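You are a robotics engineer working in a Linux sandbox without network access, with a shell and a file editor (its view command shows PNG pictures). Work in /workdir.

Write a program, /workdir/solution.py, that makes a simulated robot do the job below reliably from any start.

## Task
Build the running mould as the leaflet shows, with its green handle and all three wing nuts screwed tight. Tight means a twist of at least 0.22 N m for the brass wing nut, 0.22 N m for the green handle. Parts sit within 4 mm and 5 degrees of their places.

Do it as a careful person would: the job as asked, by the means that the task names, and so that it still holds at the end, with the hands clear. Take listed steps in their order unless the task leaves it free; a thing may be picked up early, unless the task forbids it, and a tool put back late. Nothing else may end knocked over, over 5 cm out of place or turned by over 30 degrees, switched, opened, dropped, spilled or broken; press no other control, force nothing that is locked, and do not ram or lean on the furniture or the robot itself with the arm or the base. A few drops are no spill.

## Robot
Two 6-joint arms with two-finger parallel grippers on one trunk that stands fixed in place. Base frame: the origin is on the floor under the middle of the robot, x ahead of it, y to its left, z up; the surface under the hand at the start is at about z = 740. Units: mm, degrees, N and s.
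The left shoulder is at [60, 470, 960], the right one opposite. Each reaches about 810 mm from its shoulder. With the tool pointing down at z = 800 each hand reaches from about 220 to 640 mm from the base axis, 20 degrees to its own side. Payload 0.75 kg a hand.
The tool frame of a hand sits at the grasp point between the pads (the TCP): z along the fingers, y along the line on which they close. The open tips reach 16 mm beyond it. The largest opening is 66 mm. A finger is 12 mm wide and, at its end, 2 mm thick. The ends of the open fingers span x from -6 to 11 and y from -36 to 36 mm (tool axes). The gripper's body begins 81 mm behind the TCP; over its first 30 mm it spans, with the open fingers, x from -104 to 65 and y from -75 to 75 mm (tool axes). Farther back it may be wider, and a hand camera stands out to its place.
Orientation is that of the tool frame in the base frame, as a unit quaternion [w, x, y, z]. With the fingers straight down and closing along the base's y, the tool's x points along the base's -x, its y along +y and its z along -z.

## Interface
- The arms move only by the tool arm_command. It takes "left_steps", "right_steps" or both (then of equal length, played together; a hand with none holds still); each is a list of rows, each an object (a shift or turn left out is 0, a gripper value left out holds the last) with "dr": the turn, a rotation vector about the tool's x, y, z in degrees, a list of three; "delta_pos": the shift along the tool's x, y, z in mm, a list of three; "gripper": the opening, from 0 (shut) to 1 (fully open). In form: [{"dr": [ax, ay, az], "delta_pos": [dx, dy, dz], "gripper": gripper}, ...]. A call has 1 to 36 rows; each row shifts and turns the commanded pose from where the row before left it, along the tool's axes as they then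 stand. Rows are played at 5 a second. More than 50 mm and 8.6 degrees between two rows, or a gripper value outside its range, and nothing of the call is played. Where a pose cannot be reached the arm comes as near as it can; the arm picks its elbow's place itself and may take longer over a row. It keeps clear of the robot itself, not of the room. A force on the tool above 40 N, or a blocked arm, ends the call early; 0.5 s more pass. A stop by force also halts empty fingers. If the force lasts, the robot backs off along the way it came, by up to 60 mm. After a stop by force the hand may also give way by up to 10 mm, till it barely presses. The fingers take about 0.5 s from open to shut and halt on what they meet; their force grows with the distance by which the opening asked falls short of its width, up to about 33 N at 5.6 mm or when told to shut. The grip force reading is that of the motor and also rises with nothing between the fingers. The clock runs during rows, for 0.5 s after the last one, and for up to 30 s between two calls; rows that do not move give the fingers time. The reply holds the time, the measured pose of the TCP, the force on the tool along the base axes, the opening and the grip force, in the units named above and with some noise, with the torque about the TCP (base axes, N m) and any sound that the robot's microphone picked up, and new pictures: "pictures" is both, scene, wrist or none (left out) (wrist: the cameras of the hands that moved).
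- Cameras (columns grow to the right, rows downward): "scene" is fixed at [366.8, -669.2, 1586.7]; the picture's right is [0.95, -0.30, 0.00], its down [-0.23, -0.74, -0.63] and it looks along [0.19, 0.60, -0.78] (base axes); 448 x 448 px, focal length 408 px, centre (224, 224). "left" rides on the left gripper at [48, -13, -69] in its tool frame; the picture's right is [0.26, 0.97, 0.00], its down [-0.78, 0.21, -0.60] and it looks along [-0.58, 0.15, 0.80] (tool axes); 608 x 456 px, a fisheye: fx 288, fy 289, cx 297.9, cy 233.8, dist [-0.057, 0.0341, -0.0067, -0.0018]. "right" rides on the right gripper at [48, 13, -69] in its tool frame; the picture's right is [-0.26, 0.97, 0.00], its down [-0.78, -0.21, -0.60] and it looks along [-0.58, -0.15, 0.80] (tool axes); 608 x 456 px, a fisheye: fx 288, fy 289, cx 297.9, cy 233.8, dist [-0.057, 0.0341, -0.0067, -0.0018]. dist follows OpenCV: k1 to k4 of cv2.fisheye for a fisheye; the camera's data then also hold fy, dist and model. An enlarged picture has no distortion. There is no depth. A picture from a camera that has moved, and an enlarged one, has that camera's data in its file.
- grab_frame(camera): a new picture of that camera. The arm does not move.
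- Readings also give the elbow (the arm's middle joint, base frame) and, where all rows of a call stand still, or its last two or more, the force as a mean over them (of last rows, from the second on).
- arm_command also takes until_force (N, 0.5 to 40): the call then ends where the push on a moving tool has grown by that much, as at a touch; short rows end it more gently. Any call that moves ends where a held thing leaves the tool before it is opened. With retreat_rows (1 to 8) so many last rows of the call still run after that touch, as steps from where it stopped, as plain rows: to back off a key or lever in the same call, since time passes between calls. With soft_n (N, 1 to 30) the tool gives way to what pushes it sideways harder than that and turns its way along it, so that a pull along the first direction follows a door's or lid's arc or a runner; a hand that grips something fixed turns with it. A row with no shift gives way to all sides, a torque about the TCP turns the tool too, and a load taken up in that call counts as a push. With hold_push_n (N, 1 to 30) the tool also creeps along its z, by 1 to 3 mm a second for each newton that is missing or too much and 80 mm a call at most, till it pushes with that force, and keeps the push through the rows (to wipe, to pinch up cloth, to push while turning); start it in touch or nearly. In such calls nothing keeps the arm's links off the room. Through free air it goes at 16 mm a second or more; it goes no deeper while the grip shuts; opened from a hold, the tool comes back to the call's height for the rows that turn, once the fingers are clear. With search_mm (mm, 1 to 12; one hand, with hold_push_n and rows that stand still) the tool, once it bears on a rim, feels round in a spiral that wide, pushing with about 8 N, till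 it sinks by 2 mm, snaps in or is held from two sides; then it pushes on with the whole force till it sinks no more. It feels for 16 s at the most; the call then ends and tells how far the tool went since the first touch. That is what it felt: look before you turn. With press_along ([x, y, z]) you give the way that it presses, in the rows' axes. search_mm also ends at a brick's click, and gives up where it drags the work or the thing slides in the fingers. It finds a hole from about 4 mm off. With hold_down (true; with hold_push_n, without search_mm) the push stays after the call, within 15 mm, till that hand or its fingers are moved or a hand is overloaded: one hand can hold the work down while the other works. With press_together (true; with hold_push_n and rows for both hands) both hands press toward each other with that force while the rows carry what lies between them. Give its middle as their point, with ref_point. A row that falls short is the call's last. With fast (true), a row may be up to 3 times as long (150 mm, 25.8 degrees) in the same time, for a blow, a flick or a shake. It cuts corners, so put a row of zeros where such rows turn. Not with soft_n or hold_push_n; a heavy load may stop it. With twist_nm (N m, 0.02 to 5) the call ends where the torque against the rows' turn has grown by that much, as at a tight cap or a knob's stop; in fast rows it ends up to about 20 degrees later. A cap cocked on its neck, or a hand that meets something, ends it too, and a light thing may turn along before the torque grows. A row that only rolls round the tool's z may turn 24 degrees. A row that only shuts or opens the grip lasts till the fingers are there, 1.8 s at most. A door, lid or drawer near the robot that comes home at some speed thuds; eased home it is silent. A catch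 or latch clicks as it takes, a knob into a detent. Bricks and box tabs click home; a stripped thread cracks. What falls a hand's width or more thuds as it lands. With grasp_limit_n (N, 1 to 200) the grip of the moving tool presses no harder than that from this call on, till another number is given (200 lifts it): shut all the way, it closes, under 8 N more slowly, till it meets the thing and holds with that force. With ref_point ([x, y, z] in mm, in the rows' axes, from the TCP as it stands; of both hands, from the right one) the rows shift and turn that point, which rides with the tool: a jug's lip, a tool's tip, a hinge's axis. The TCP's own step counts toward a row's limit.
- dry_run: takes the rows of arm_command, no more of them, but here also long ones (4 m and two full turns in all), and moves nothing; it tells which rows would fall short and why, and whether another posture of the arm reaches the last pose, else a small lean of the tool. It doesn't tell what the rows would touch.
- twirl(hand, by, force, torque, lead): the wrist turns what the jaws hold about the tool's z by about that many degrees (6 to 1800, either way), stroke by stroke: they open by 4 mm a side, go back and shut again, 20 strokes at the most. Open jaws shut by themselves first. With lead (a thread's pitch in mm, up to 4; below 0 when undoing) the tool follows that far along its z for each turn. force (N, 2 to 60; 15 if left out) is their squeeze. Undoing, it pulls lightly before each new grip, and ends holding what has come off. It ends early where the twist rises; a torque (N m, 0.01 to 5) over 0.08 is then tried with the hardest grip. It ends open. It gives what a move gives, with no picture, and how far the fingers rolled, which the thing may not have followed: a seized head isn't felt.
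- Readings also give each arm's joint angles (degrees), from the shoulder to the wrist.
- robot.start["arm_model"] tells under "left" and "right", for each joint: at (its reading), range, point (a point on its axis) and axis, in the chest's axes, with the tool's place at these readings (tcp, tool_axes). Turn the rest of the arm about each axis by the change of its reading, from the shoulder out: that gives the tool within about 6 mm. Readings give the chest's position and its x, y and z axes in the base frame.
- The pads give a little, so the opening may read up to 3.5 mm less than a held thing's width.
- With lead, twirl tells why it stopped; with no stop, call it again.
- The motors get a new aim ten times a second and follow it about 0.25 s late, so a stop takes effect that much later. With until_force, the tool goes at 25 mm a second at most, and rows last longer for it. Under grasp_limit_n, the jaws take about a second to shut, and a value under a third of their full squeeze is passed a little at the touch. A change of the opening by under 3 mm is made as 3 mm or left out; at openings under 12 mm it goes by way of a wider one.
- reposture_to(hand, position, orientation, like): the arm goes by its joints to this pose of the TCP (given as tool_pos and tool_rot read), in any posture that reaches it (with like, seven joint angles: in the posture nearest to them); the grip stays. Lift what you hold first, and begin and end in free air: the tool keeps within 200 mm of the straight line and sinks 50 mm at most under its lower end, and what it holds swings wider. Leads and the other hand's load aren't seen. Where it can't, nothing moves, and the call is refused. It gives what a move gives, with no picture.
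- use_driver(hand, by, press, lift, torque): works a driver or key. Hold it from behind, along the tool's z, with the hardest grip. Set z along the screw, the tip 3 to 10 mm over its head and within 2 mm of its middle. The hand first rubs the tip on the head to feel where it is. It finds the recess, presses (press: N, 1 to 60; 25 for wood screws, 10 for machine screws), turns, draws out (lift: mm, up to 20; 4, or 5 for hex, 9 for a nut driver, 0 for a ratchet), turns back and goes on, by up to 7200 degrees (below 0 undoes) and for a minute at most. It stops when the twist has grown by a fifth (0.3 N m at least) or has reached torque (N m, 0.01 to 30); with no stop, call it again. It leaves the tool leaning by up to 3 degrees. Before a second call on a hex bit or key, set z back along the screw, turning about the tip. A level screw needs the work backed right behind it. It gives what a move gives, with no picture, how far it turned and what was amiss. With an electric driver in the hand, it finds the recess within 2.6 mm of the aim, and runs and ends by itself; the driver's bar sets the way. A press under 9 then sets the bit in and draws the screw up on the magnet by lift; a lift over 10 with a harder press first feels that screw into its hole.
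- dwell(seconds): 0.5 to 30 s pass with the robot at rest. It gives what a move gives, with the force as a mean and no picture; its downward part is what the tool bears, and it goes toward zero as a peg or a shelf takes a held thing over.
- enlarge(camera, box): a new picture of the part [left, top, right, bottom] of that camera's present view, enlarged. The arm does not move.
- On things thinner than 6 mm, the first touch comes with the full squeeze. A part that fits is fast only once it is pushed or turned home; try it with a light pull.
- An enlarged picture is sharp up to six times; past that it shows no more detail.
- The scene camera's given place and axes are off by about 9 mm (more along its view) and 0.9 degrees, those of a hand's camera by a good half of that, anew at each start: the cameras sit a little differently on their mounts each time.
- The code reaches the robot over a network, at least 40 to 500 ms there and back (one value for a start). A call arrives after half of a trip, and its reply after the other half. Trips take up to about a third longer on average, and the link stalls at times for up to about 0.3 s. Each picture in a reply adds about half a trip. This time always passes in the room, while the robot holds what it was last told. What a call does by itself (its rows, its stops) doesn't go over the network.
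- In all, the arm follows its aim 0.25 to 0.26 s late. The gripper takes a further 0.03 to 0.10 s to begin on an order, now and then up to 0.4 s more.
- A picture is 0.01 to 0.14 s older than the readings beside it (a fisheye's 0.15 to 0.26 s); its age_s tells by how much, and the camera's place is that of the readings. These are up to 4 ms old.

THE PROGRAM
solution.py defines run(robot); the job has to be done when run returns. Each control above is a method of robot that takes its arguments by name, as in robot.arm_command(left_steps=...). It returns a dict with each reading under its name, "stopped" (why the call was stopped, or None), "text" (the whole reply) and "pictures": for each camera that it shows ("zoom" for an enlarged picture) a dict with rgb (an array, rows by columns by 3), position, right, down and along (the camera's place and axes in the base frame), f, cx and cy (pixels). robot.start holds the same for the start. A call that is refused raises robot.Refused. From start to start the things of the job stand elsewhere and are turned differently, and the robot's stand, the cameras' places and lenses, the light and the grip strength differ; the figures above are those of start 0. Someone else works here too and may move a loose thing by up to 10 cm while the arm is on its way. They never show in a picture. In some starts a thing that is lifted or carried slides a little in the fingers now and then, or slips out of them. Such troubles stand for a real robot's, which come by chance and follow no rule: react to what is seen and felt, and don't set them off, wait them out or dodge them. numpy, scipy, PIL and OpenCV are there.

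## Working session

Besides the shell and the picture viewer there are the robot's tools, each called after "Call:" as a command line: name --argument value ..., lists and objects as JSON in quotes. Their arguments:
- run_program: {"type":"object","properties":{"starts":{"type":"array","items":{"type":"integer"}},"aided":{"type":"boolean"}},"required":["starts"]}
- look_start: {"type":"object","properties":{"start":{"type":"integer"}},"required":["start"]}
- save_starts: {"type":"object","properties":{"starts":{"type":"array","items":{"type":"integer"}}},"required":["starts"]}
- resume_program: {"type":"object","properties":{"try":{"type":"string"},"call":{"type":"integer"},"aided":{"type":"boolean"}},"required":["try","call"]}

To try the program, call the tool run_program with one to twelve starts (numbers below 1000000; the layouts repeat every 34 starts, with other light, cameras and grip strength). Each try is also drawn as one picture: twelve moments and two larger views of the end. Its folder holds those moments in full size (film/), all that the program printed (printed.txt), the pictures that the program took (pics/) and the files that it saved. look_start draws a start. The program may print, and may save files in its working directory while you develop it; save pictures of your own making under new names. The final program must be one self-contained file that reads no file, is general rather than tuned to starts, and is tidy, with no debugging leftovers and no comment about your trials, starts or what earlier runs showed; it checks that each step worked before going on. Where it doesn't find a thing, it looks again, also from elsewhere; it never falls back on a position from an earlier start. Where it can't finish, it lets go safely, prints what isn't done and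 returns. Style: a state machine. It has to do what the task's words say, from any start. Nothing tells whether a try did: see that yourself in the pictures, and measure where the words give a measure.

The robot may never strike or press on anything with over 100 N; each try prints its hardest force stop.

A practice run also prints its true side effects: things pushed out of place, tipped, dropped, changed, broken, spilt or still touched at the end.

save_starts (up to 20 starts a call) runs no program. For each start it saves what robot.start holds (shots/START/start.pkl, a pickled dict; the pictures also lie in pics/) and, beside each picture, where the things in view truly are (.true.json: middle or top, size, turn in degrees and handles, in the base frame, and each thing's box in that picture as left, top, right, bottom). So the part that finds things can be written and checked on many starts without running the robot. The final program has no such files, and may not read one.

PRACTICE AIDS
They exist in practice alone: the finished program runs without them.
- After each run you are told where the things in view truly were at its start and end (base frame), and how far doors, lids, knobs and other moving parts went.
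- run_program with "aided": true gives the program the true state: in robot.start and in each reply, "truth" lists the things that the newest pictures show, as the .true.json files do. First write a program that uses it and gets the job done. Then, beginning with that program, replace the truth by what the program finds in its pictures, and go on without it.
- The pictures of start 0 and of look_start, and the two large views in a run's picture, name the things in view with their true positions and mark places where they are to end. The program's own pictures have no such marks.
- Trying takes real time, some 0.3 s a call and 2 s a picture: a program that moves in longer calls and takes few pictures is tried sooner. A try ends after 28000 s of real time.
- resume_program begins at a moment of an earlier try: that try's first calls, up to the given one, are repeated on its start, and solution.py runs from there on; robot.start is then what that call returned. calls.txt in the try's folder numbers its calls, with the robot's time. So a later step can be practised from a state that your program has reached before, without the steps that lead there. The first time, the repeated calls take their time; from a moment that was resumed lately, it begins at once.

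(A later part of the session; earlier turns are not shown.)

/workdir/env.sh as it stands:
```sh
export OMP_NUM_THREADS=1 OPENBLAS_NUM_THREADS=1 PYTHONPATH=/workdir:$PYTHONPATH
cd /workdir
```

```bash
. /workdir/env.sh; cat src/p8*.py src/p9z*.py
```

```text
# ---------------------------------------------------------------- handling the parts

SEEN = 0.36
NEAR = 14.0


class Lost(Setback):
    """A part is not where it was taken to be."""

    def __init__(self, body, why):
        super().__init__(f'the {body.name} {why}')
        self.body = body


class Stuck(Setback):
    """No hand can get at a part."""

    def __init__(self, body):
        super().__init__(f'there is no free way to move the {body.name}')
        self.body = body


def levelled(T, z):
    return pose(rz(azimuth(T[:3, 0])), [T[0, 3], T[1, 3], z])


def best_fit(views, body, known, starts, loose, reaches=(8, 4, 2)):
    """Fits the body from each of these poses, leaves it at the best and returns its score."""
    twins = [body.at(T) for T in starts]
    scores = [refine(views, twin, known, reaches, loose) for twin in twins]
    best = int(np.argmax(np.array(scores) + 0.01 * (np.arange(len(scores)) == 0)))
    body.T = twins[best].T
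    return scores[best]


class Handler(Rig):
    """Looks for the parts, picks them up, passes them on and puts them down."""

    def glance(self, arm):
        """A picture from the arm at rest; it also tells how the load sits in the fingers."""
        self.play(arm, [arm.aim])
        view = self.view(arm)
        if arm.load:
            self.inspect(arm, view)
        return view

    def inspect(self, arm, view):
        body, tool = arm.load, arm.tool(view.q)
        if arm.width < 0.5 * arm.grasp.width:
            arm.load = None
            raise Lost(body, 'has slipped out of the fingers')
        loose, known = slack([3, 1, 3], [2, 6, 2], tool[:3, :3]), self.others(body)
        slides = [pose(None, by * X) for by in (0, -3, 3)]
        score = best_fit([view], body, known, [tool @ slide @ arm.hold for slide in slides], loose)
        if score < 0.85 * arm.sureness:
            slides = [pose(ry(tip), x * X + z * Z) for tip, x, z in itertools.product((0, -9, 9), (0, -6, 6), (0, -4, 4))]
            score = best_fit([view], body, known, [body.T] + [tool @ slide @ arm.hold for slide in slides], loose)
        trace(self, 'inspect', body.name, f'{score:.2f}', difference(inv(tool) @ body.T, arm.hold), arm.width)
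        arm.hold, arm.sureness = inv(tool) @ body.T, score
        arm.grasp = arm.grasp.at(inv(arm.hold))

    def confirm(self, view, body):
        """Fits a part that lies on the bench to a new picture."""
        before, known = body.T, self.others(body)
        score = refine([view], body, known)
        if score < 0.55:
            shifts = [shifted(before, by) for by in circle(4, 6)] + [shifted(before, by) for by in circle(9, 10)]
            score = best_fit([view], body, known, [body.T] + shifts, None)
        trace(self, 'confirm', body.name, f'{score:.2f}', difference(body.T, before))
        if score < SEEN:
            body.T = before
            raise Lost(body, 'is not where it was')

    def vantage(self, arm, body, distance, taken=()):
        """A posture from which the arm's camera sees a body well, and not as these views do."""
        cameras = []
        for bearing, height, roll in itertools.product(range(0, 360, 30), (45, 60, 80), range(0, 360, 30)):
            back = rz(bearing) @ ry(-height) @ X
            if all(angle_between(back, view.centre - body.centre) > 30 for view in taken):
                cameras.append(frame(-back, rz(roll) @ X, body.centre + distance * back) @ pose(rx(-12)))
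        cameras = np.array(cameras)
        tools = cameras @ inv(arm.eye())
        postures = arm.postures(tools)
        cost = strain(arm, tools) + np.nan_to_num(np.abs(postures - arm.q) @ [1, 1, 1, 0.5, 0.5, 0.3]) / 150
        points, found = apply(body.T, probes(body.name)[0][:40]), []
        for index in np.argsort(cost)[:min(40, np.isfinite(cost).sum())]:
            if self.clearance(arm, postures[index]) > 25:
                blinds = [arm.hand(tools[index], whole=False)] + ([arm.load.at(tools[index] @ arm.hold)] if arm.load else [])
                seen = View(arm.picture, cameras[index], blinds).sees(points, self.others(body, arm.load)).mean()
                found.append((cost[index] + 4 * (1 - seen), postures[index]))
        return min(found, key=lambda f: f[0], default=(np.inf, None))

    def look_round(self, body, count, distance):
        """Pictures of a body's place from several sides."""
        views = []
        for _ in range(count):
            options = [(*self.vantage(arm, body, distance, views), arm) for arm in self.arms]
            cost, goal, arm = min(options, key=lambda option: option[0] + bool(option[2].load))
            if np.isfinite(cost):
                self.go(arm, goal)
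                views.append(self.glance(arm))
        return views

    def review(self, views):
        """Fits what lies on the bench to new views, and searches them for the things that are not where they were."""
        doubts = {}
        for body in self.others(*(arm.load for arm in self.arms)):
            twin, known = body.at(body.T), self.others(body)
            near = nearest_views(views, twin, known, 6) if body.base is None else []
            score = refine(near, twin, known) if near else 1.0
            body.T = twin.T if score > SEEN else body.T
            if score < 0.55:
                doubts[body] = score
        for body, score in list(doubts.items()):
            known = self.others(*doubts, *(other for other in self.bodies if other.base is body))
            found = find(views, body.name, LEAFLET_AREA if body.name == 'leaflet' else WORK_AREA, self.bench, known)
            trace(self, 'doubt', body.name, score, *[x for f in found for x in (f.score, difference(f.T, body.T))])
            if found and found[0].score > score:
                body.T = found[0].T
            elif score < SEEN and body.name in GRASPS:
                raise Lost(body, 'is nowhere to be seen')
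            del doubts[body]

    def park(self, arm):
        self.go(arm, PARK)

    def reach(self, arm, T):
        """Takes the tool to a pose by a free way; the other arm makes room."""
        self.park(self.other(arm))
        self.go(arm, self.posture(arm, T))

    def place(self, arm, T, within=1.2, speed=60.0):
        self.line(arm, T, speed)
        return self.settle(arm, T, within, 3)

    def withdraw(self, arm, T):
        """Takes the tool straight away to a pose, or upwards as best it can."""
        if np.isfinite(arm.postures(T)).all():
            self.line(arm, T)
        else:
            self.follow(arm, [arm.raised(arm.q, RISE)], 0.2)

    def take(self, arm, body, grasp):
        """Closes the fingers on a part that they stand round."""
        self.grip(arm, 0)
        if not -6 < arm.width - grasp.width < 4:
            width = arm.width
            self.grip(arm, grasp.opening)
            raise Lost(body, f'was not gripped as meant: the fingers closed to {width:.0f} mm')
        seen, meant = inv(arm.tool()) @ body.T, inv(grasp.T)
        tip = rvec(seen[:3, :3] @ meant[:3, :3].T)[1]
        slide = apply(seen @ grasp.T, np.zeros(3)) * [1, 0, 1]
        arm.load, arm.hold, arm.sureness = body, pose(ry(tip), slide) @ meant, 0.55
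        arm.grasp = grasp.at(inv(arm.hold))

    def pick(self, arm, body, grasp):
        self.grip(arm, grasp.opening)
        self.reach(arm, backed(body.T @ grasp.T, RISE))
        self.confirm(self.glance(arm), body)
        self.place(arm, backed(body.T @ grasp.T, NEAR))
        self.confirm(self.glance(arm), body)
        self.line(arm, body.T @ grasp.T, 30)
        if self.settle(arm, body.T @ grasp.T, 0.8, 3) > 4:
            raise Lost(body, 'could not be reached: the fingers met something')
        self.take(arm, body, grasp)
        self.withdraw(arm, shifted(arm.tool(), RISE * Z))
        self.glance(arm)

    def let_go(self, arm, aloft=False):
        self.grip(arm, arm.grasp.opening)
        arm.load = None
        self.withdraw(arm, backed(arm.tool(), RISE, aloft))

    def put(self, arm, T):
        body = arm.load
        self.reach(arm, shifted(T, RISE * Z) @ inv(arm.hold))
        self.glance(arm)
        self.place(arm, shifted(T, 6 * Z) @ inv(arm.hold))
        self.line(arm, shifted(T, -Z) @ inv(arm.hold), 15)
        self.let_go(arm)
        body.T = T
        self.confirm(self.glance(arm), body)

    def hand_over(self, giver, T, taker, grasp):
        body = giver.load
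        self.reach(giver, T @ inv(giver.hold))
        self.glance(giver)
        self.grip(taker, grasp.opening)
        self.go(taker, self.posture(taker, backed(body.T @ grasp.T, RISE, True)))
        for back in (RISE, NEAR):
            self.place(taker, backed(body.T @ grasp.T, back, True))
            before = body.T
            score = refine([self.glance(taker)], body, self.others(body), loose=slack(2, 2))
            trace(self, 'taker sees', score, difference(body.T, before))
            giver.hold = inv(giver.tool()) @ (body.T if score > SEEN else before)
        self.place(taker, body.T @ grasp.T, 1.0, 30)
        self.take(taker, body, grasp)
        self.let_go(giver, True)
        self.glance(taker)

    def bring(self, body, goals, costs=0.0, ghosts=(), aside=False):
        """Moves a part till a hand holds it ready for the last step of its plan; returns that step."""
        for _ in range(10):
            steps = Plan(self, body, goals, costs, ghosts, aside).steps
            trace(self, body.name, show(steps))
            if not steps:
                raise Stuck(body)
            step = steps[0]
            if len(steps) == 1:
                return step
            if step.kind == START:
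                body.T = step.T
                self.pick(step.arm, body, step.grasp)
            elif step.kind == DOWN:
                self.put(step.arm, step.T)
            else:
                self.hand_over(step.arm, step.T, steps[1].arm, steps[1].grasp)
        raise Setback(f'the {body.name} does not get to its place')


# ---------------------------------------------------------------- the job

THINGS = dict(leaflet=1, stock=1, slipper=1, brace=2, template=1, rest=1, handle=1, nut=3)
PATIENCE = 8


class Job(Screwer):
    """The state machine: a state for each step of the leaflet, and one that deals with setbacks."""

    def __init__(self, robot):
        super().__init__(robot)
        self.site = self.trouble = None
        self.parts, self.finished, self.setbacks = {}, set(), collections.Counter()

    def run(self):
        handlers = {State.SURVEY: self.look_about, State.PREPARE: self.prepare, State.SLIPPER: self.set_slipper,
                    State.CHECK: self.check, State.RECOVER: self.recover, State.GIVE_UP: self.give_up}
        handlers.update({state: functools.partial(self.screw_on if place.part in SCREWS else self.put_on, state)
                         for state, place in PLACES.items() if place.stud})
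        state = self.pending()
        while state is not State.DONE:
            try:
                trace(self, '==', state.name)
                state = handlers[state]()
            except Exception as trouble:
                print(f'{state.name}: {trouble}')
                trace(self, blame(trouble))
                self.trouble = trouble
                self.setbacks[self.pending()] += 1
                if state is State.GIVE_UP:
                    return
                state = State.RECOVER if self.setbacks[self.pending()] < PATIENCE else State.GIVE_UP

    def pending(self):
        return next(state for state in State if state not in self.finished)

    def finish(self, state):
        self.finished.add(state)
        return self.pending()

    def part(self, state):
        """The part for a step: of like parts, the one in a hand, or else by the shortest ways."""
        if state in self.parts and self.parts[state].base:
            return self.parts[state]
        name = PLACES[state].part
        steps = [s for s, place in PLACES.items() if place.part == name and not (s in self.parts and self.parts[s].base)]
        loose, held = [body for body in self.named(name) if not body.base], [arm.load for arm in self.arms]

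        def cost(order):
            ways = [norm(body.centre - (self.site @ PLACES[s].seats[0])[:3, 3]) ** 2 for s, body in zip(steps, order)]
            return order[0] not in held, sum(ways)

        self.parts.update(zip(steps, min(itertools.permutations(loose), key=cost)))
        return self.parts[state]

    def look_about(self):
        """Calibrates the arms and finds all things; what is missing is sought again from other postures."""
        self.bodies, views = [], self.survey(10.0 * bool(self.setbacks))
        if not calibrate(self.arms, views):
            raise Setback('the pictures of the bench do not agree')
        self.bench = bench_outline(views)
        for again in (False, True):
            for name, count in THINGS.items():
                if len(self.named(name)) < count:
                    self.bodies += find(views, name, LEAFLET_AREA if name == 'leaflet' else WORK_AREA, self.bench, self.bodies,
                                        count - len(self.named(name)))
            missing = [name for name, count in THINGS.items() if len(self.named(name)) < count]
            trace(self, *[f'{b.name[:4]} {b.score:.2f}' for b in self.bodies], missing)
            if missing and not again:
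                views += self.survey(10.0)
        if set(missing) - {'leaflet'}:
            raise Setback(f'not found: {", ".join(missing)}')
        return self.finish(State.SURVEY)

    def prepare(self):
        """Chooses where to build, and clears that site."""
        if self.site is None:
            self.site = sites(self, self.slipper)[0][0]
            trace(self, 'site', self.site[:2, 3], azimuth(self.site[:3, 0]), gap(self.site, self.slipper.T))
        self.make_room(False)
        return self.finish(State.PREPARE)

    def make_room(self, foresee):
        """Puts aside the parts that lie on the site and, with foresight, those that the mould would bar the way to."""
        self.reserved = ghosts(self.site)
        for state in [state for state, place in PLACES.items() if place.stud and state not in self.finished] * 2:
            body, standing = self.part(state), ghosts(self.site, state)
            task = body, self.site @ PLACES[state].seats, 0.0, standing
            move = not body.base and min(separation(body, ghost) for ghost in standing[:2]) < ELBOW_ROOM - 6
            if foresee and not move and not body.base:
                move = Plan(self, *task, True).total + 0.7 < Plan(self, *task).total
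            if move or any(arm.load is body for arm in self.arms):
                self.put_aside(*task)

    def put_aside(self, body, goals, costs, standing):
        step = self.bring(body, goals, costs, standing, True)
        self.put(step.arm, step.T)

    def set_slipper(self):
        if gap(self.site, self.slipper.T) > (12,) or gap(self.site, self.slipper.T)[1] > 5:
            step = self.bring(self.slipper, [self.site])
            self.put(step.arm, step.T)
        self.site = levelled(self.slipper.T, BENCH)
        self.make_room(True)
        return self.finish(State.SLIPPER)

    def put_on(self, state):
        body = self.part(state)
        if not body.base:
            step = self.bring(body, self.seats(state))
            self.lower(step.arm, state, int(np.argmin([gap(seat, step.T)[1] for seat in self.seats(state)])))
        return self.finish(state)

    def screw_on(self, state):
        body, stud = self.part(state), PLACES[state].stud
        if not body.base:
            self.start_thread(self.bring(body, self.seats(state)).arm, stud)
        self.run_down(body, stud, self.seats(state)[0, 2, 3])
        if not self.tighten(state, body):
            raise Setback(f'the {body.name} is not tight yet')
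        return self.finish(state)

    def check(self):
        """Looks the mould over from several sides and takes the hands away."""
        views = self.look_round(self.slipper.at(self.slipper.T @ pose(None, 50 * Y)), 3, 280)
        self.track(views)
        for state, body in self.parts.items():
            twin = body.at(body.T)
            score = refine(views, twin, self.others(body), loose=slack(3, 3))
            trace(self, state.name, score, difference(twin.T, body.T))
        for arm in self.arms:
            self.park(arm)
        print('The running mould is built.')
        return State.DONE

    def recover(self):
        """Frees the hands and looks again where everything is."""
        for arm in self.arms:
            if arm.load and arm.width < 0.5 * arm.grasp.width:
                arm.load = None
            if not arm.load and not arm.push and self.clearance(arm, arm.q) < 15:
                self.grip(arm, arm.width + 16)
            self.back_off(arm)
        if State.SURVEY in self.finished:
            views = self.survey(10.0 * (self.setbacks[self.pending()] > 1))
            if isinstance(self.trouble, Lost):
                views += self.look_round(self.trouble.body, 3, 200 + self.trouble.body.shape.radius)
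            self.review(views)
        return self.pending()

    def give_up(self):
        """Says what is not done, puts down what is held and takes the hands away."""
        print('Not done:', ', '.join(state.name.lower().replace('_', ' ') for state in PLACES if state not in self.finished))
        for arm in self.arms:
            self.back_off(arm)
            if arm.load:
                self.put_aside(arm.load, [arm.load.T], 0.0, [])
            self.park(arm)
        return State.DONE


def run(robot):
    Job(robot).run()
```

```bash
. /workdir/env.sh; cat src/p9_*.py; cat src/dev1.py src/go.py mk.py lib.py tsim.py
```

```text
# ---------------------------------------------------------------- building the mould

FEELERS = np.vstack([np.zeros((2, 3)), circle(0.9, 5)[[0, 2, 4, 1, 3]], circle(1.7, 5)[[1, 3, 0, 2, 4]]])
SWINGS = (0, 0, 1, -1, 0, 2, -2, 1, -1, 0, 3, -3)


def feelers(holes, pivot):
    """Small moves with which holes feel for their studs; they turn about the pivot once that sits on a stud."""
    if pivot is None:
        return [shifted(turned(np.eye(4), rz(0.4 * swing), holes.mean(0)), off) for off, swing in zip(FEELERS, SWINGS)]
    return [turned(np.eye(4), rz(np.degrees(swing / norm(holes[0] - pivot))), pivot) for swing in SWINGS]


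def gates(state, flipped):
    """The heights above its seat at which a part's holes meet their studs, and these holes."""
    far = (-89 if flipped else 89) * X
    return {State.STOCK: [(61, [[0, 0, 18]]), (21.5, [[0, 25, 18]])], State.TEMPLATE: [(32.7, [[0, 132, 70]]), (8.9, [[0, 0, 70]])],
            State.LOW_BRACE: [(30.7, [far]), (19, [-far])], State.HIGH_BRACE: [(19, [far, -far])]}[state]


class Builder(Handler):
    """Puts the parts on the slipper's studs."""

    @property
    def slipper(self):
        return self.named('slipper')[0]

    def stud(self, name):
        return apply(levelled(self.named(STUDS[name].part)[0].T, BENCH), STUDS[name].top)

    def seats(self, state):
        """Where the part of a step belongs, as the mould now stands."""
        part, stud, nominal = PLACES[state]
        if part == 'template':
            return levelled(self.named('stock')[0].T, BENCH)[None]
        if part == 'brace':
            return brace_seats(self.stud(stud), self.stud('stock'), BENCH + nominal[0, 2, 3])
        if part in SCREWS:
            return seats(self.stud(stud)[:2], BENCH + nominal[0, 2, 3], ANY_WAY)
        return levelled(self.slipper.T, BENCH) @ nominal

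    def mount(self, body, T):
        body.T = T
        body.mount(self.slipper)
        body.height = body.seat[2, 3]

    def track(self, views):
        """Fits the slipper and what is mounted on it to new pictures, if these show enough of it."""
        slipper, before = self.slipper, levelled(self.slipper.T, BENCH)
        riders = {body: levelled(body.seat, body.height) for body in self.bodies if body.base is slipper}
        loose = {slipper: slack([4, 4, 0.3], [0.2, 0.2, 3]), **{body: slack([0.7, 0.7, 0.3], [0.3, 0.3, 1]) for body in riders}}

        def reset(T):
            slipper.T = T
            for body, seat in riders.items():
                body.seat = seat

        def attempt(T):
            reset(T)
            scores = np.array(list(fit(views, loose, self.others(*loose)).values()))
            return scores.prod(1).sum() / (scores[:, 1].sum() + 5), scores[:, 1].sum()

        score, count = attempt(before)
        if count < 40:
            trace(self, 'track: too little', count)
            return reset(before)
        if score < 0.5:
            starts = [shifted(turned(before, rz(yaw), views[0].centre), by) for yaw in (0, -3, 3) for by in [0, *circle(5, 6)]]
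            score, count = attempt(max(starts, key=attempt))
        trace(self, 'track', score, int(count), difference(slipper.T, before)[[0, 1, 2, 5]], *[f'stock yaw {azimuth(b.seat[:3, 0]):.2f}' for b in riders if b.name == 'stock'])
        if score < SEEN:
            reset(before)
            raise Lost(slipper, 'is not where it was')

    def watch(self, arm, quiet=False):
        self.quiet = quiet
        view = self.glance(arm)
        self.track([view])
        self.quiet = False
        return view

    def height(self, body, T, points):
        """How far the highest of these points of a body lies above its place at T."""
        return (apply(body.T, points) - apply(T, points))[:, 2].max()

    def feed(self, arm, goal, points, floor, step=2.5):
        """Lowers the load in short steps till these points of it are down to floor above their goal.

        It ends early where the load stands on something. Returns the height that is left.
        """
        stalls, left = 0, self.height(arm.load, goal(), points)
        while left > floor and stalls < 2:
            down = 3.5 if stalls else np.clip((left - floor) / 1.5, 2.5, step)
            self.follow(arm, [self.posture(arm, shifted(goal(), (left - down) * Z) @ inv(arm.hold))], 0.1)
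            self.watch(arm, True)
            before, left = left, self.height(arm.load, goal(), points)
            stalls = stalls + 1 if before - left < 1 else 0
            trace(self, 'feed', *(apply(inv(goal()) @ arm.load.T, points) - points).round(1), f'tip {rvec(arm.hold)[1]:.1f}')
        return left

    def lower(self, arm, state, way):
        """Lets the load down over its studs, this way round. The template starts aside, so that its plate misses the stock."""
        body, passes, met = arm.load, gates(state, way), np.zeros((0, 3))
        first, aside = passes[0][0], 4.0 * (state is State.TEMPLATE)

        def seat():
            return self.seats(state)[way]

        def above(height, off=0.0):
            return seat() @ pose(None, [off, 0, height]) @ inv(arm.hold)

        self.reach(arm, above(90 if aside else first + 25, 10 * aside))
        self.watch(arm)
        if aside:
            self.line(arm, above(90, aside))
            self.feed(arm, lambda: seat() @ pose(None, aside * X), passes[0][1], first + 14, 10)
        self.place(arm, above(first + 8), speed=30)
        self.watch(arm)
        for height, holes in passes:
            moves, met = feelers(np.array(holes), met[0] if len(met) else None), np.vstack([met, holes])
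            self.feed(arm, seat, met, height + 5, 5)
            for move in moves:
                if self.feed(arm, lambda: seat() @ move, met, height - 4) < height - 3:
                    break
                self.line(arm, above(height + 3), 20)
                self.watch(arm)
            else:
                raise Setback(f'the {body.name} does not go over its studs')
        if self.feed(arm, seat, met, -3, 4) > 2.5:
            raise Setback(f'the {body.name} does not go home')
        self.let_go(arm)
        self.mount(body, seat())
        self.watch(arm)


# ---------------------------------------------------------------- screwing

PITCH, ROLL, WIDE = 1.25, 160.0, 56.0
SEATED, HOLD = 0.07, 14.0
Twist = collections.namedtuple('Twist', 'behind deeper opening sweep torque')
TWISTS = dict(nut=Twist(80, 2, 22, 105, 0.38), handle=Twist(0, 0, 0, 70, 0.3))


class Screwer(Builder):
    """Turns the handle and the wing nuts on; the other hand holds the mould down for the last twist."""

    def upright(self, arm, point, roll):
        """A pose for the load upright at a point, with the wrist rolled about so far clockwise."""
        outward = (point - arm.shoulder) * [1, 1, 0]
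        T = frame(-Z, np.cross(Z, outward), point) @ pose(rz(roll)) @ arm.hold
        return pose(levelled(T, 0)[:3, :3], point)

    def roll(self, arm, by, rate=100.0, **options):
        """Turns only the wrist, clockwise by so many degrees, at so many a second."""
        count = max(int(np.ceil(abs(by) / rate * 5)), 1)
        aims = [arm.aim + np.eye(6)[5] * arm.side * by * share for share in np.linspace(0, 1, count + 1)[1:]]
        return self.play(arm, aims + aims[-1:], **options)

    def turn(self, arm, by, rate, torque):
        """Rolls the wrist till the twist has grown by so much; tells whether it has."""
        try:
            self.roll(arm, by, rate, twist_nm=torque)
        except Stopped as stop:
            if 'torque' not in str(stop):
                raise
            return True
        return False

    def on_stud(self, body, stud):
        return pose(levelled(body.T, 0)[:3, :3], [*self.stud(stud)[:2], body.T[2, 3]])

    def start_thread(self, arm, stud):
        """Sets the load on a stud, turns it till its thread has taken, and opens the fingers."""
        body, foot = arm.load, np.zeros((1, 3))

        def at(height, roll, off=0):
            return self.upright(arm, self.stud(stud) + off + height * Z, roll)

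        def wind(height, first, last, off):
            rolls = np.linspace(first, last, 17)[1:]
            self.follow(arm, [self.posture(arm, at(height, roll, off) @ inv(arm.hold)) for roll in rolls], relax=False)
            self.watch(arm)

        self.reach(arm, at(25, -ROLL) @ inv(arm.hold))
        self.watch(arm)
        for off in FEELERS[1:]:
            self.place(arm, at(5, -ROLL, off) @ inv(arm.hold), 1.0, 30)
            self.watch(arm)
            rest = self.feed(arm, lambda: at(0, -ROLL, off), foot, -4)
            wind(rest - 3.5, -ROLL, ROLL, off)
            sunk = self.height(body, at(0, ROLL), foot)
            trace(self, 'thread', rest, sunk, arm.q[5], arm.width)
            if sunk < -1.7:
                self.grip(arm, WIDE)
                arm.load = None
                return self.mount(body, self.on_stud(body, stud))
            wind(1, ROLL, -ROLL, off)
        raise Setback(f'the thread of the {body.name} does not take')

    def sight(self, arm, body, stud):
        """Sees how far a screw on its stud has turned and sunk."""
        view = self.watch(arm)
        starts = [self.on_stud(body, stud) @ pose(rz(yaw)) for yaw in range(0, 180, 20 if body.name == 'nut' else 180)]
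        before = body.T
        score = best_fit([view], body, self.others(body), starts, slack([0.5, 0.5, 1.5], [0.5, 0.5, 15]))
        trace(self, 'sight', body.name, score, 'height', body.T[2, 3] - self.stud(stud)[2], 'yaw', azimuth(body.seat[:3, 0]), difference(body.T, before)[[0, 1, 2, 5]])
        if score < SEEN:
            body.mount(None)
            raise Lost(body, 'is not on its stud')
        self.mount(body, self.on_stud(body, stud))

    def stances(self, arm, body, stud, behind, sweep):
        """Tool poses round a screw with the fingers so far behind its wings, from which the wrist can sweep on."""
        T = self.on_stud(body, stud)
        tools = np.array([T @ pose(rz(behind + yaw)) @ GRASPS[body.name][0].T for yaw in range(0, 360, 180 if body.name == 'nut' else 15)])
        rolls = arm.side * arm.postures(tools)[:, 5]
        return [tools[i] for i in np.argsort(rolls) if -ROLL - 6 < rolls[i] < ROLL + 6 - sweep]

    def hover(self, arm, body, stud, T):
        """Brings the open fingers above a tool pose at a screw."""
        self.back_off(arm)
        self.grip(arm, WIDE)
        self.reach(arm, shifted(T, RISE * Z))

    def straddle(self, arm, body, stud, T):
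        """Stands the open fingers round a screw in this pose, corrected by a look at the screw."""
        stance = inv(body.T) @ T

        def tool():
            options = [body.T @ pose(rz(yaw)) @ stance for yaw in (0, 180)]
            return min(options, key=lambda option: gap(option, T)[1])

        if arm.tool()[2, 3] > T[2, 3] + 15:
            self.sight(arm, body, stud)
            self.line(arm, tool(), 35)
        else:
            self.roll(arm, arm.side * (self.posture(arm, T)[5] - arm.q[5]))
        self.sight(arm, body, stud)
        if self.settle(arm, tool(), 0.9, 4) > 4:
            raise Setback(f'the fingers do not get round the {body.name}')

    def run_down(self, body, stud, seat):
        """Turns a screw down by strokes of the wrist, till it meets its seat at this height."""
        arm = min(self.arms, key=lambda arm: upright_strain(arm, body.centre[None] + 15 * Z)[0] + ramp(norm(arm.tool()[:3, 3] - body.centre), 50, 100))
        for _ in range(18):
            stances = self.stances(arm, body, stud, 0, 140)
            if not stances:
                raise Lost(self.slipper, 'is out of reach')
            if arm.adrift or gap(arm.tool(), stances[0])[0] > 10:
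                self.hover(arm, body, stud, stances[0])
            self.straddle(arm, body, stud, stances[0])
            self.grip(arm, 0)
            start, left = arm.side * arm.q[5], body.T[2, 3] - seat
            stopped = self.turn(arm, ROLL - start, 100 if left > 2.2 else 45, SEATED)
            rolled = arm.side * arm.q[5] - start
            trace(self, 'stroke', left, start, rolled, stopped, arm.twist, arm.width)
            self.mount(body, shifted(body.T @ pose(rz(-rolled)), -rolled / 360 * PITCH * Z))
            self.grip(arm, WIDE)
            if stopped and body.T[2, 3] < seat + 1.2:
                return self.back_off(arm)
        raise Setback(f'the {body.name} does not come down on its seat')

    def prop(self, state, worker, postures):
        """The cost and the pose with which the other hand best holds the mould, clear of the worker's postures."""
        arm, tools, best = self.other(worker), levelled(self.slipper.T, BENCH) @ props(state), (np.inf, None)
        for cost, T in sorted(zip(strain(arm, tools, True), tools), key=lambda option: option[0]):
            for back in (0, RISE):
                above = backed(shifted(T, 12 * Z), back, True)
                q, hand = arm.postures(above), [arm.hand(above, 0)]
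                free = room(arm, q, hand, self.bodies) if cost < best[0] and np.isfinite(q).all() else 0
                apart = min(arm_gap(arm, q, hand, worker, posture) for posture in postures) if free > 4 else 0
                cost += ramp(free, 11, 4) + ramp(apart, 40, 15) if apart > 15 else np.inf
            best = min(best, (cost, T), key=lambda option: option[0])
        return best

    def hold_down(self, arm, T):
        above = shifted(T, 12 * Z)
        self.grip(arm, 0)
        self.go(arm, self.posture(arm, backed(above, RISE, True)))
        self.place(arm, above, 2.5)
        self.line(arm, shifted(T, -Z), 20)
        way, aims = np.sign(self.posture(arm, shifted(T, -9 * Z)) - arm.q), []
        for arm.push in np.linspace(0, HOLD, 6):
            aims.append(arm.aim_for(arm.q, way))
        self.play(arm, aims + aims[-1:])
        trace(self, 'holding', difference(arm.tool(), T)[:3], apply(inv(self.slipper.T), T[:3, 3]), angle_between(T[:3, 2], -Z))
        if arm.tool()[2, 3] < T[2, 3] - 6:
            raise Setback('the holding hand has missed the mould')

    def back_off(self, arm):
        """Takes a hand up and away from what it is near."""
        if arm.push:
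            arm.push = 0.0
            self.line(arm, shifted(arm.tool(), 12 * Z), 20)
            self.withdraw(arm, backed(arm.tool(), RISE, True))
        for _ in range(3):
            if self.clearance(arm, arm.q) < 15:
                self.withdraw(arm, shifted(arm.tool(), 35 * Z))

    def team(self, state, body):
        """The cost, the arm and the pose for the last twist of a screw, and the pose in which the other hand holds the mould."""
        twist, stud, options = TWISTS[body.name], PLACES[state].stud, []
        for arm in self.arms:
            for T in self.stances(arm, body, stud, twist.behind, twist.sweep)[::1 if body.name == 'nut' else 4]:
                swept = arm.postures(np.array([T @ pose(rz(roll)) for roll in np.linspace(0, twist.sweep, 4)] + [shifted(T, RISE * Z)]))
                cost = upright_strain(arm, T[None, :3, 3])[0]
                if np.isfinite(swept).all() and all(cost + 0.5 < option[0] for option in options):
                    holding, prop = self.prop(state, arm, swept)
                    options.append((cost + holding, arm, shifted(T, -twist.deeper * Z), prop))
        if not any(np.isfinite(option[0]) for option in options):
            raise Setback('no hand can hold the mould')
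        return min(options, key=lambda option: option[0])

    def tighten(self, state, body):
        """Twists a seated screw tight: the handle in the grip, a nut by the sides of its wings. Tells whether it is."""
        twist, stud, (_, arm, T, prop) = TWISTS[body.name], PLACES[state].stud, self.team(state, body)
        self.hover(arm, body, stud, T)
        self.hold_down(self.other(arm), prop)
        self.straddle(arm, body, stud, T)
        self.grip(arm, twist.opening)
        start = arm.q[5]
        tight = self.turn(arm, twist.sweep, 20, twist.torque)
        trace(self, 'twist', tight, arm.side * (arm.q[5] - start), arm.twist, arm.width)
        self.grip(arm, WIDE)
        self.sight(arm, body, stud)
        self.back_off(arm)
        self.back_off(self.other(arm))
        return tight


import pickle, time, io, base64, zlib
np.set_printoptions(precision=2,suppress=True,linewidth=170)
class _P(pickle.Pickler):
    def persistent_id(s,o):
        if isinstance(o,type) and globals().get(o.__name__) is o and o.__module__==Arm.__module__: return ('g',o.__name__)
        if isinstance(o,Log): return ('robot',0)
        if isinstance(o,View): return ('view',0)
        if isinstance(o,np.ndarray) and o.ndim==3 and o.dtype==np.uint8: return ('img',o.shape)
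        if isinstance(o,Shape):
            for k,v in SHAPES.items():
                if v is o: return ('shape',k)
class _U(pickle.Unpickler):
    def persistent_load(s,p): return globals()[p[1]] if p[0]=='g' else s.robot if p[0]=='robot' else None if p[0]=='view' else np.broadcast_to(np.uint8(0),p[1]) if p[0]=='img' else SHAPES[p[1]]
def freeze(o):
    f=io.BytesIO(); _P(f).dump(o); return zlib.compress(f.getvalue())
def thaw(b,robot):
    u=_U(io.BytesIO(zlib.decompress(b))); u.robot=robot; return u.load()
class Log:
    def __init__(s,robot,n=0):
        s.r=robot; s.n=n; s.Refused=robot.Refused; s.start=robot.start; s.rig=None; s.add('start',{},robot.start,None)
    def add(s,name,kw,r,state):
        d={k:v for k,v in r.items() if k not in('pictures','text')}; d['_before']=state
        if name not in ('arm_command','grab_frame') or r.get('stopped') or len(kw)>1: d['text']=r.get('text')
        d['pictures']={c:{k:(v if k!='rgb' else cv2.imencode('.png',v)[1]) for k,v in p.items()} for c,p in (r.get('pictures') or {}).items()}
        with open('log.pkl','ab') as f: pickle.dump((s.n,name,kw,d),f)
        s.n+=1; s.last=r
    def __getattr__(s,name):
        def f(**kw):
            state=freeze(s.rig) if s.rig else None
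            r=getattr(s.r,name)(**kw); s.add(name,kw,r,state)
            for a in s.rig.arms if s.rig else []:
                if a.name+'_steps' in kw or kw.get('hand')==a.name: a.was=(a.aim,a.sent,bool(r.get('stopped')))
            return r
        return f
def restore(robot,cls=None):
    robot=Log(robot,CALL); rig=thaw(base64.b64decode(STATE),robot); robot.rig=rig
    if cls: rig.__class__=cls
    for a in rig.arms:
        a.read(robot.start); a.push=getattr(a,'push',0.0)
        if not hasattr(a,'sent'): a.told(a.aim); a.adrift=True
        elif a.adrift and hasattr(a,'was'): a.aim,a.sent,a.adrift=a.was
    return rig
def say(rig,*a): print(f'[{rig.robot.n-1}]',*a,flush=True)
def finish(rig): rig.robot.dwell(seconds=0.5)
def trace(rig,*a):
    if 'last' in getattr(rig.robot,'__dict__',{}) and not getattr(rig,'quiet',0): say(rig,*[f'{x:.2f}' if isinstance(x,float) else x for x in a])
def show(steps): return ' '.join(f"{s.arm.name[0]}{'SGDA'[s.kind]}({s.T[0,3]:.0f},{s.T[1,3]:.0f}|t{angle_between((s.T@s.grasp.T)[:3,2],-Z):.0f})" for s in steps)
def blame(e):
    import traceback
    tb=traceback.extract_tb(e.__traceback__)
    s=type(e).__name__+' '+'>'.join(f'{f.name}:{f.lineno}' for f in tb[1:])
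    if not isinstance(e,Setback): print(s); raise e
    return s
def run(robot):
    if 'CALL' in globals():
        rig=restore(robot,Job)
        for k,v in dict(site=None,trouble=None,parts={},finished={State.SURVEY},setbacks=collections.Counter()).items(): rig.__dict__.setdefault(k,v)
    else:
        robot=Log(robot); rig=Job(robot); robot.rig=rig
    rig.run(); finish(rig)
"""python mk.py exp.py RUN CALL : builds solution.py that resumes with the state after that call"""
from lib import *
exp,run,call=sys.argv[1],sys.argv[2],int(sys.argv[3])
L=dv.load(run,False)
nxt=[d for d in L if d['_n']==call+1 and d.get('_before')]
if nxt: st=nxt[0]['_before']
if nxt and int(run[:3])<25 and call!=70:
    rig=thaw(st,Log.__new__(Log)); base=[r for r in RUNS if r.split('_')[1]==run.split('_')[1]][0]
    for a,e in zip(rig.arms,pickle.load(open(f'runs/{base}/cal.pkl','rb'))[0]): a.errors=e
    st=freeze(rig)
if call==70 or not nxt:
    assert call==70
    rig=rig_of(run)
    st=freeze(rig)
src=''.join(open(f).read() for f in sorted(glob.glob('src/p[1-9]*.py')))+open('src/dev1.py').read()
open('solution.py','w').write(src+f'CALL={call}\nSTATE={base64.b64encode(st)!r}\n'+''.join(open(f).read() for f in exp.split(',')))
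print(len(st),'bytes of state')
import sys,pickle,glob,json,time
sys.path.insert(0,'/workdir')
import dv
for f in sorted(glob.glob('/workdir/src/p[1-9]*.py')): exec(compile(open(f).read(),f,'exec'))
def draw(v,bodies,col=(255,255,0),k=2,hide=None):
    im=cv2.resize(dv.bright(v.rgb),None,fx=k,fy=k,interpolation=cv2.INTER_CUBIC)
    for b in bodies:
        i,sh,e=edge_points(v,b,hide or bodies,5/k)
        for u in (v.project(apply(b.T,e[:,0]+sh[:,None]*(e[:,1]-e[:,0])))+0.5)*k-0.5: cv2.circle(im,tuple((u*8).round().astype(int)),4,col,-1,cv2.LINE_AA,3)
    return im
def survey_of(run):
    L=dv.load(run); arms={h:Arm(h,L[0]) for h in('left','right')}; E,VT=pickle.load(open(f'/workdir/runs/{run}/cal.pkl','rb'))
    for a,e in zip(arms.values(),E): a.errors=e
    V=[]
    for d,(h,q,T) in zip([d for d in L if d['_name']=='grab_frame'],VT):
        a=arms[h]; v=View(d['pictures'][h],T,[a.hand(T@inv(a.eye()),66,False)]); v.arm,v.q,v.width=a,q,66; V.append(v)
    return list(arms.values()),V,L
NAMES={'mould slipper':'slipper','mould stock':'stock','zinc template':'template','red brace':'brace','green handle':'handle','brass wing nut':'nut','template rest':'rest','leaflet':'leaflet'}
def truth_of(L):
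    out=[]
    for d in L:
        for t in d.get('truth') or []:
            if not any(t['name']==o['name'] and norm(np.subtract(t['centre'],o['centre']))<8 for o in out): out.append(t)
    return out
RUNS=sorted(r.split('/')[-1] for r in glob.glob('/workdir/runs/009_*')+glob.glob('/workdir/runs/010_*')+glob.glob('/workdir/runs/017_*')+glob.glob('/workdir/runs/018_*'))
RUNS.sort(key=lambda r:int(r.split('start')[1]))
exec(open('/workdir/src/dev1.py').read())
def state_at(L,n):
    """the rig as it was before call n"""
    return thaw([d for d in L if d['_n']==n][0]['_before'],None)
def view_at(L,n):
    d=[d for d in L if d['_n']==n][0]; rig=thaw(d['_before'],None); h=d['_kw']['camera']; arm=[a for a in rig.arms if a.name==h][0]
    if 'left_tool_pos' in d: arm.read(d)
    if d['_name']=='grab_frame':
        p=d['pictures'][h]; q=arm.q; v=View(p,arm.camera(q),[arm.hand(arm.tool(q),whole=False),rig.other(arm).hand()])
    else:
        p=d['pictures']['zoom']; q=arm.q; v=View(p,arm.camera(q)@inv(arm.chain(q)[2]@arm.mount)@picture_pose(p),[arm.hand(arm.tool(q),whole=False),rig.other(arm).hand()])
    v.arm,v.q,v.width=arm,q,arm.width
    return v,rig
def rig_of(run):
    import os
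    f=f'/workdir/tmp/rig_{run}.pkl'
    if not os.path.exists(f):
        A,V,L=survey_of(run); rig=Builder.__new__(Builder); rig.robot=Log.__new__(Log); rig.arms=A; rig.random=np.random.default_rng(0)
        rig.bodies=[Body(n,SHAPES[n],T) for n,T in pickle.load(open(f'/workdir/tmp/det_{run}.pkl','rb'))]
        rig.bench=bench_outline(V); rig.reserved=[]
        for a in A: a.read(L[70]); a.told(a.aim_for(a.q)); a.adrift=True
        open(f,'wb').write(freeze(rig))
    return thaw(open(f,'rb').read(),Log.__new__(Log))
"""kinematic dry run of the planning on the surveyed layouts"""
from lib import *
class Sim(Job):
    def pick(s,arm,body,grasp): arm.load,arm.hold,arm.grasp=body,inv(grasp.T),grasp; s.log+='p'
    def put(s,arm,T): arm.load.T=T; arm.load=None; s.log+='d'
    def hand_over(s,giver,T,taker,grasp): b=giver.load; b.T=T; giver.load=None; taker.load,taker.hold,taker.grasp=b,inv(grasp.T),grasp; s.log+='H'
    def bring(s,body,goals,costs=0.0,ghosts=(),aside=False):
        P=Plan(s,body,goals,costs,ghosts,aside); s.log+=f' {body.name[:2]}{"~" if aside else ""}{P.total:.0f}'
        if V: print(body.name,aside,round(P.total,1),show(P.steps))
        if not P.steps: raise Stuck(body)
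        step=P.steps[-1]; s.log+=''.join('p-dH'[x.kind] for x in P.steps[:-1]).replace('dp','d').replace('HH','H')[1:]
        step.arm.load,step.arm.hold,step.arm.grasp=body,inv(step.grasp.T),step.grasp
        return step
    def put(s,arm,T): arm.load.T=T; arm.load=None
    def lower(s,arm,state,way): b=arm.load; arm.load=None; s.mount(b,s.seats(state)[way]); s.log+=arm.name[0]
    def start_thread(s,arm,stud): b=arm.load; arm.load=None; s.mount(b,pose(rz(s.random.uniform(0,360)),s.stud(stud)-7*Z)); s.log+=arm.name[0]
    def run_down(s,*a): pass
    def tighten(s,state,body):
        c,arm,T,prop=s.team(state,body); s.log+=f'[{c:.1f}]'; return True
V='-v' in sys.argv
for run in RUNS:
    n=int(run.split('start')[1])
    if not eval(sys.argv[1]): continue
    t=time.time(); rig=rig_of(run); rig.__class__=Sim; rig.__dict__.update(site=None,trouble=None,parts={},finished={State.SURVEY},setbacks=collections.Counter(),log='')
    for a in rig.arms: a.push=0.0
    try:
        c=sites(rig,rig.slipper)[1][0]; rig.log+=f'site {c:.1f}'
        rig.prepare(); rig.set_slipper(); rig.log+=' |'
        for st,p in PLACES.items():
            if p.stud: (rig.screw_on if p.part in SCREWS else rig.put_on)(st)
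    except Setback as e: rig.log+=f' !!! {e}'
    print(n,f'{time.time()-t:.0f}s',rig.site[:2,3].round(),round(azimuth(rig.site[:3,0])),rig.log,flush=True)
```

```bash
. /workdir/env.sh; cat ed.py tdet.py rdet.sh tmp/t4.py tmp/t6.py sv.py recal.py
```

```text
def sub(f,*pairs):
    f='/workdir/src/'+f if '/' not in f else f
    import glob; f=glob.glob(f+'*')[0] if not f.endswith('.py') else f
    s=open(f).read()
    for a,b in zip(pairs[::2],pairs[1::2]):
        assert s.count(a)==1,(f,a,s.count(a)); s=s.replace(a,b)
    open(f,'w').write(s)
def between(f,a,b,new):
    import glob; f=glob.glob('/workdir/src/'+f+'*')[0]
    s=open(f).read(); i=s.index(a); j=s.index(b,i) if b else len(s); open(f,'w').write(s[:i]+new+s[j:])
from lib import *
for run in sys.argv[1:] or RUNS:
    A,V,L=survey_of(run); TR=truth_of(L); del L
    K=[]; BE=bench_outline(V); out=[]
    for n,c in (('leaflet',1),('stock',1),('slipper',1),('brace',2),('template',1),('rest',1),('handle',1),('nut',3)):
        t0=time.time(); F=find(V,n,LEAFLET_AREA if n=='leaflet' else WORK_AREA,BE,K,c); K+=F; s=n[:4]
        for b in F:
            d=min(norm(np.array(t['centre'])-b.centre) for t in TR if NAMES.get(t['name'])==n)
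            s+=f' {b.score:.2f}'+(f'!({d:.0f})' if d>(11 if n!='leaflet' else 25) else '')
        out.append(s+(' MISSING' if len(F)<c else ''))
    print(run[4:],' '.join(out),flush=True); pickle.dump([(b.name,b.T) for b in K],open(f'tmp/det_{run}.pkl','wb'))
export OMP_NUM_THREADS=1 OPENBLAS_NUM_THREADS=1
R=($(ls runs | grep -E "${1:-^0(09|10|17|18)}")); n=$((${#R[@]}/2))
(python tdet.py ${R[@]:0:$n} > tmp/o1 2>&1 &  python tdet.py ${R[@]:$n} > tmp/o2 2>&1; wait); cat tmp/o1 tmp/o2 | sed 's/\[[0-9]*s\]//g'
from lib import *
for run in RUNS:
    rig=rig_of(run); rig.__class__=Job; n=run.split('start')[1]; out=[]
    for a in rig.arms: a.push=0.
    for b in rig.bodies:
        if b.name not in GRASPS: continue
        rows=[]
        for g in GRASPS[b.name]:
            for A in aliases(b):
                T=A@g.T; h=(hand_shape(round(g.opening)).corners@T[2,:3]).min()+T[2,3]-BENCH
                for a in rig.arms:
                    s=strain(a,T[None])[0]
                    if h>0.3 and abs(T[2,1])<0.75 and np.isfinite(s): rows.append((s+g.cost+crowding(b.name,g),room(a,a.postures(T),[a.hand(T,g.opening)],rig.others(b))))
        best=min([s+2*ramp(r,10,1)**2 for s,r in rows if r>1],default=np.inf)
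        if best>2.5:
            arm=min(rig.arms,key=lambda a:norm(a.shoulder-b.centre)); v=(b.centre-arm.shoulder)[:2]
            ax=b.T[:3,1] if b.name in('stock','template') else b.T[:3,2] if b.name=='handle' else b.T[:3,0]
            off=(azimuth(ax)-azimuth(v)+90)%180-90
            out.append(f"{b.name[:3]}[{best:.1f} d{norm(v):.0f} o{off:.0f}{' blocked' if rows and best>9 else ''}]")
    if out: print(n,*out)
from lib import *
from scipy.optimize import least_squares
rows=[]
for run in RUNS[:34:2]:
    rig=rig_of(run); A,V,L=survey_of(run); b=rig.named('handle')[0]
    for v in nearest_views(V,b,rig.others(b),3):
        ax=b.T[:3,2]; to=unit(b.centre-v.centre)
        if abs(ax@to)<0.22:
            side=unit(np.cross(ax,to)); g=np.mgrid[-12:54:0.2,-24:24:0.2]
            P=b.T[:3,3]+g[0][...,None]*ax+g[1][...,None]*side
            rows.append((norm(b.centre-v.centre),sample(v.rgb,v.project(P))[::-1].astype(np.float32)))
rows.sort(key=lambda r:r[0]); print(len(rows),[round(r[0]) for r in rows])
ims=[r[1] for r in rows[:3]]+[np.mean([r[1] for r in rows],0)]
out=[]
for im in ims:
    im=cv2.resize(dv.bright(im.astype(np.uint8)),None,fx=2,fy=2,interpolation=cv2.INTER_CUBIC)
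    for z in range(-10,54,5): cv2.line(im,(0,int((54-z)*10)),(12,int((54-z)*10)),(255,255,255),1); cv2.putText(im,str(z),(14,int((54-z)*10)+4),0,0.4,(255,255,255))
    for r,z in [(10,0),(10,5),(9.3, 16), (13, 20), (16.5, 25), (18, 30), (17.5, 35), (14.5, 40), (9, 43), (1, 44)]:
        for s in(-1,1): cv2.circle(im,(int((24+s*r)*10),int((54-z)*10)),2,(255,0,0),-1)
    out.append(im)
dv.save('tmp/a.png',out,4,0.85,list('1234'))
"""python sv.py RUN n1 n2 ... : draws the views of these calls with the state that followed"""
from lib import *
run=sys.argv[1]; L=dv.load(run); ims=[]; ns=[int(n) for n in sys.argv[2:] if n[0]!='-']; raw='-r' in sys.argv
for n in ns:
    v,rig=view_at(L,n)
    later=[d for d in L if d['_n']==n+1]
    if later: rig=thaw(later[0]['_before'],None)
    for a in rig.arms:
        if a.load: a.load.T=a.tool(v.q if a.name==v.arm.name else None)@a.hold
    im=draw(v,[] if raw else [b for b in rig.bodies if b.name!='leaflet'],k=2)
    if v.lens is not None and '-f' not in sys.argv: im=im[150:850,250:950]
    ims.append(cv2.resize(im,(700,int(700*im.shape[0]/im.shape[1])),interpolation=cv2.INTER_AREA))
dv.save('tmp/a.png',ims,2 if len(ims)<5 else 3,1.0 if len(ims)<5 else 0.72,ns)
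from lib import *
for run in [r for r in RUNS if re.search(sys.argv[1],r)] if (re:=__import__('re')) else 0:
    t=time.time(); L=dv.load(run); arms={h:Arm(h,L[0]) for h in('left','right')}; V=[]
    old=pickle.load(open(f'runs/{run}/cal.pkl','rb'))
    for d in L[:71]:
        if 'left_tool_pos' in d:
            for a in arms.values(): a.read(d)
        if d['_name']=='grab_frame':
            a=arms[d['_kw']['camera']]; v=View(d['pictures'][a.name],a.camera(),[a.hand(whole=False)]); v.arm,v.q,v.width=a,a.q,a.width; V.append(v)
    ok=calibrate(list(arms.values()),V)
    r=np.array([difference(v.T,v.arm.camera(v.q)) for v in V]); o=np.array([difference(v.T,T) for v,(h,q,T) in zip(V,old[1])])
    print(run,ok,'res',r.std(0),'moved',o.mean(0)[:3],f'{time.time()-t:.0f}s',flush=True)
    pickle.dump(([a.errors for a in arms.values()],[(v.arm.name,v.q,v.T) for v in V]),open(f'runs/{run}/cal.pkl','wb'))
```

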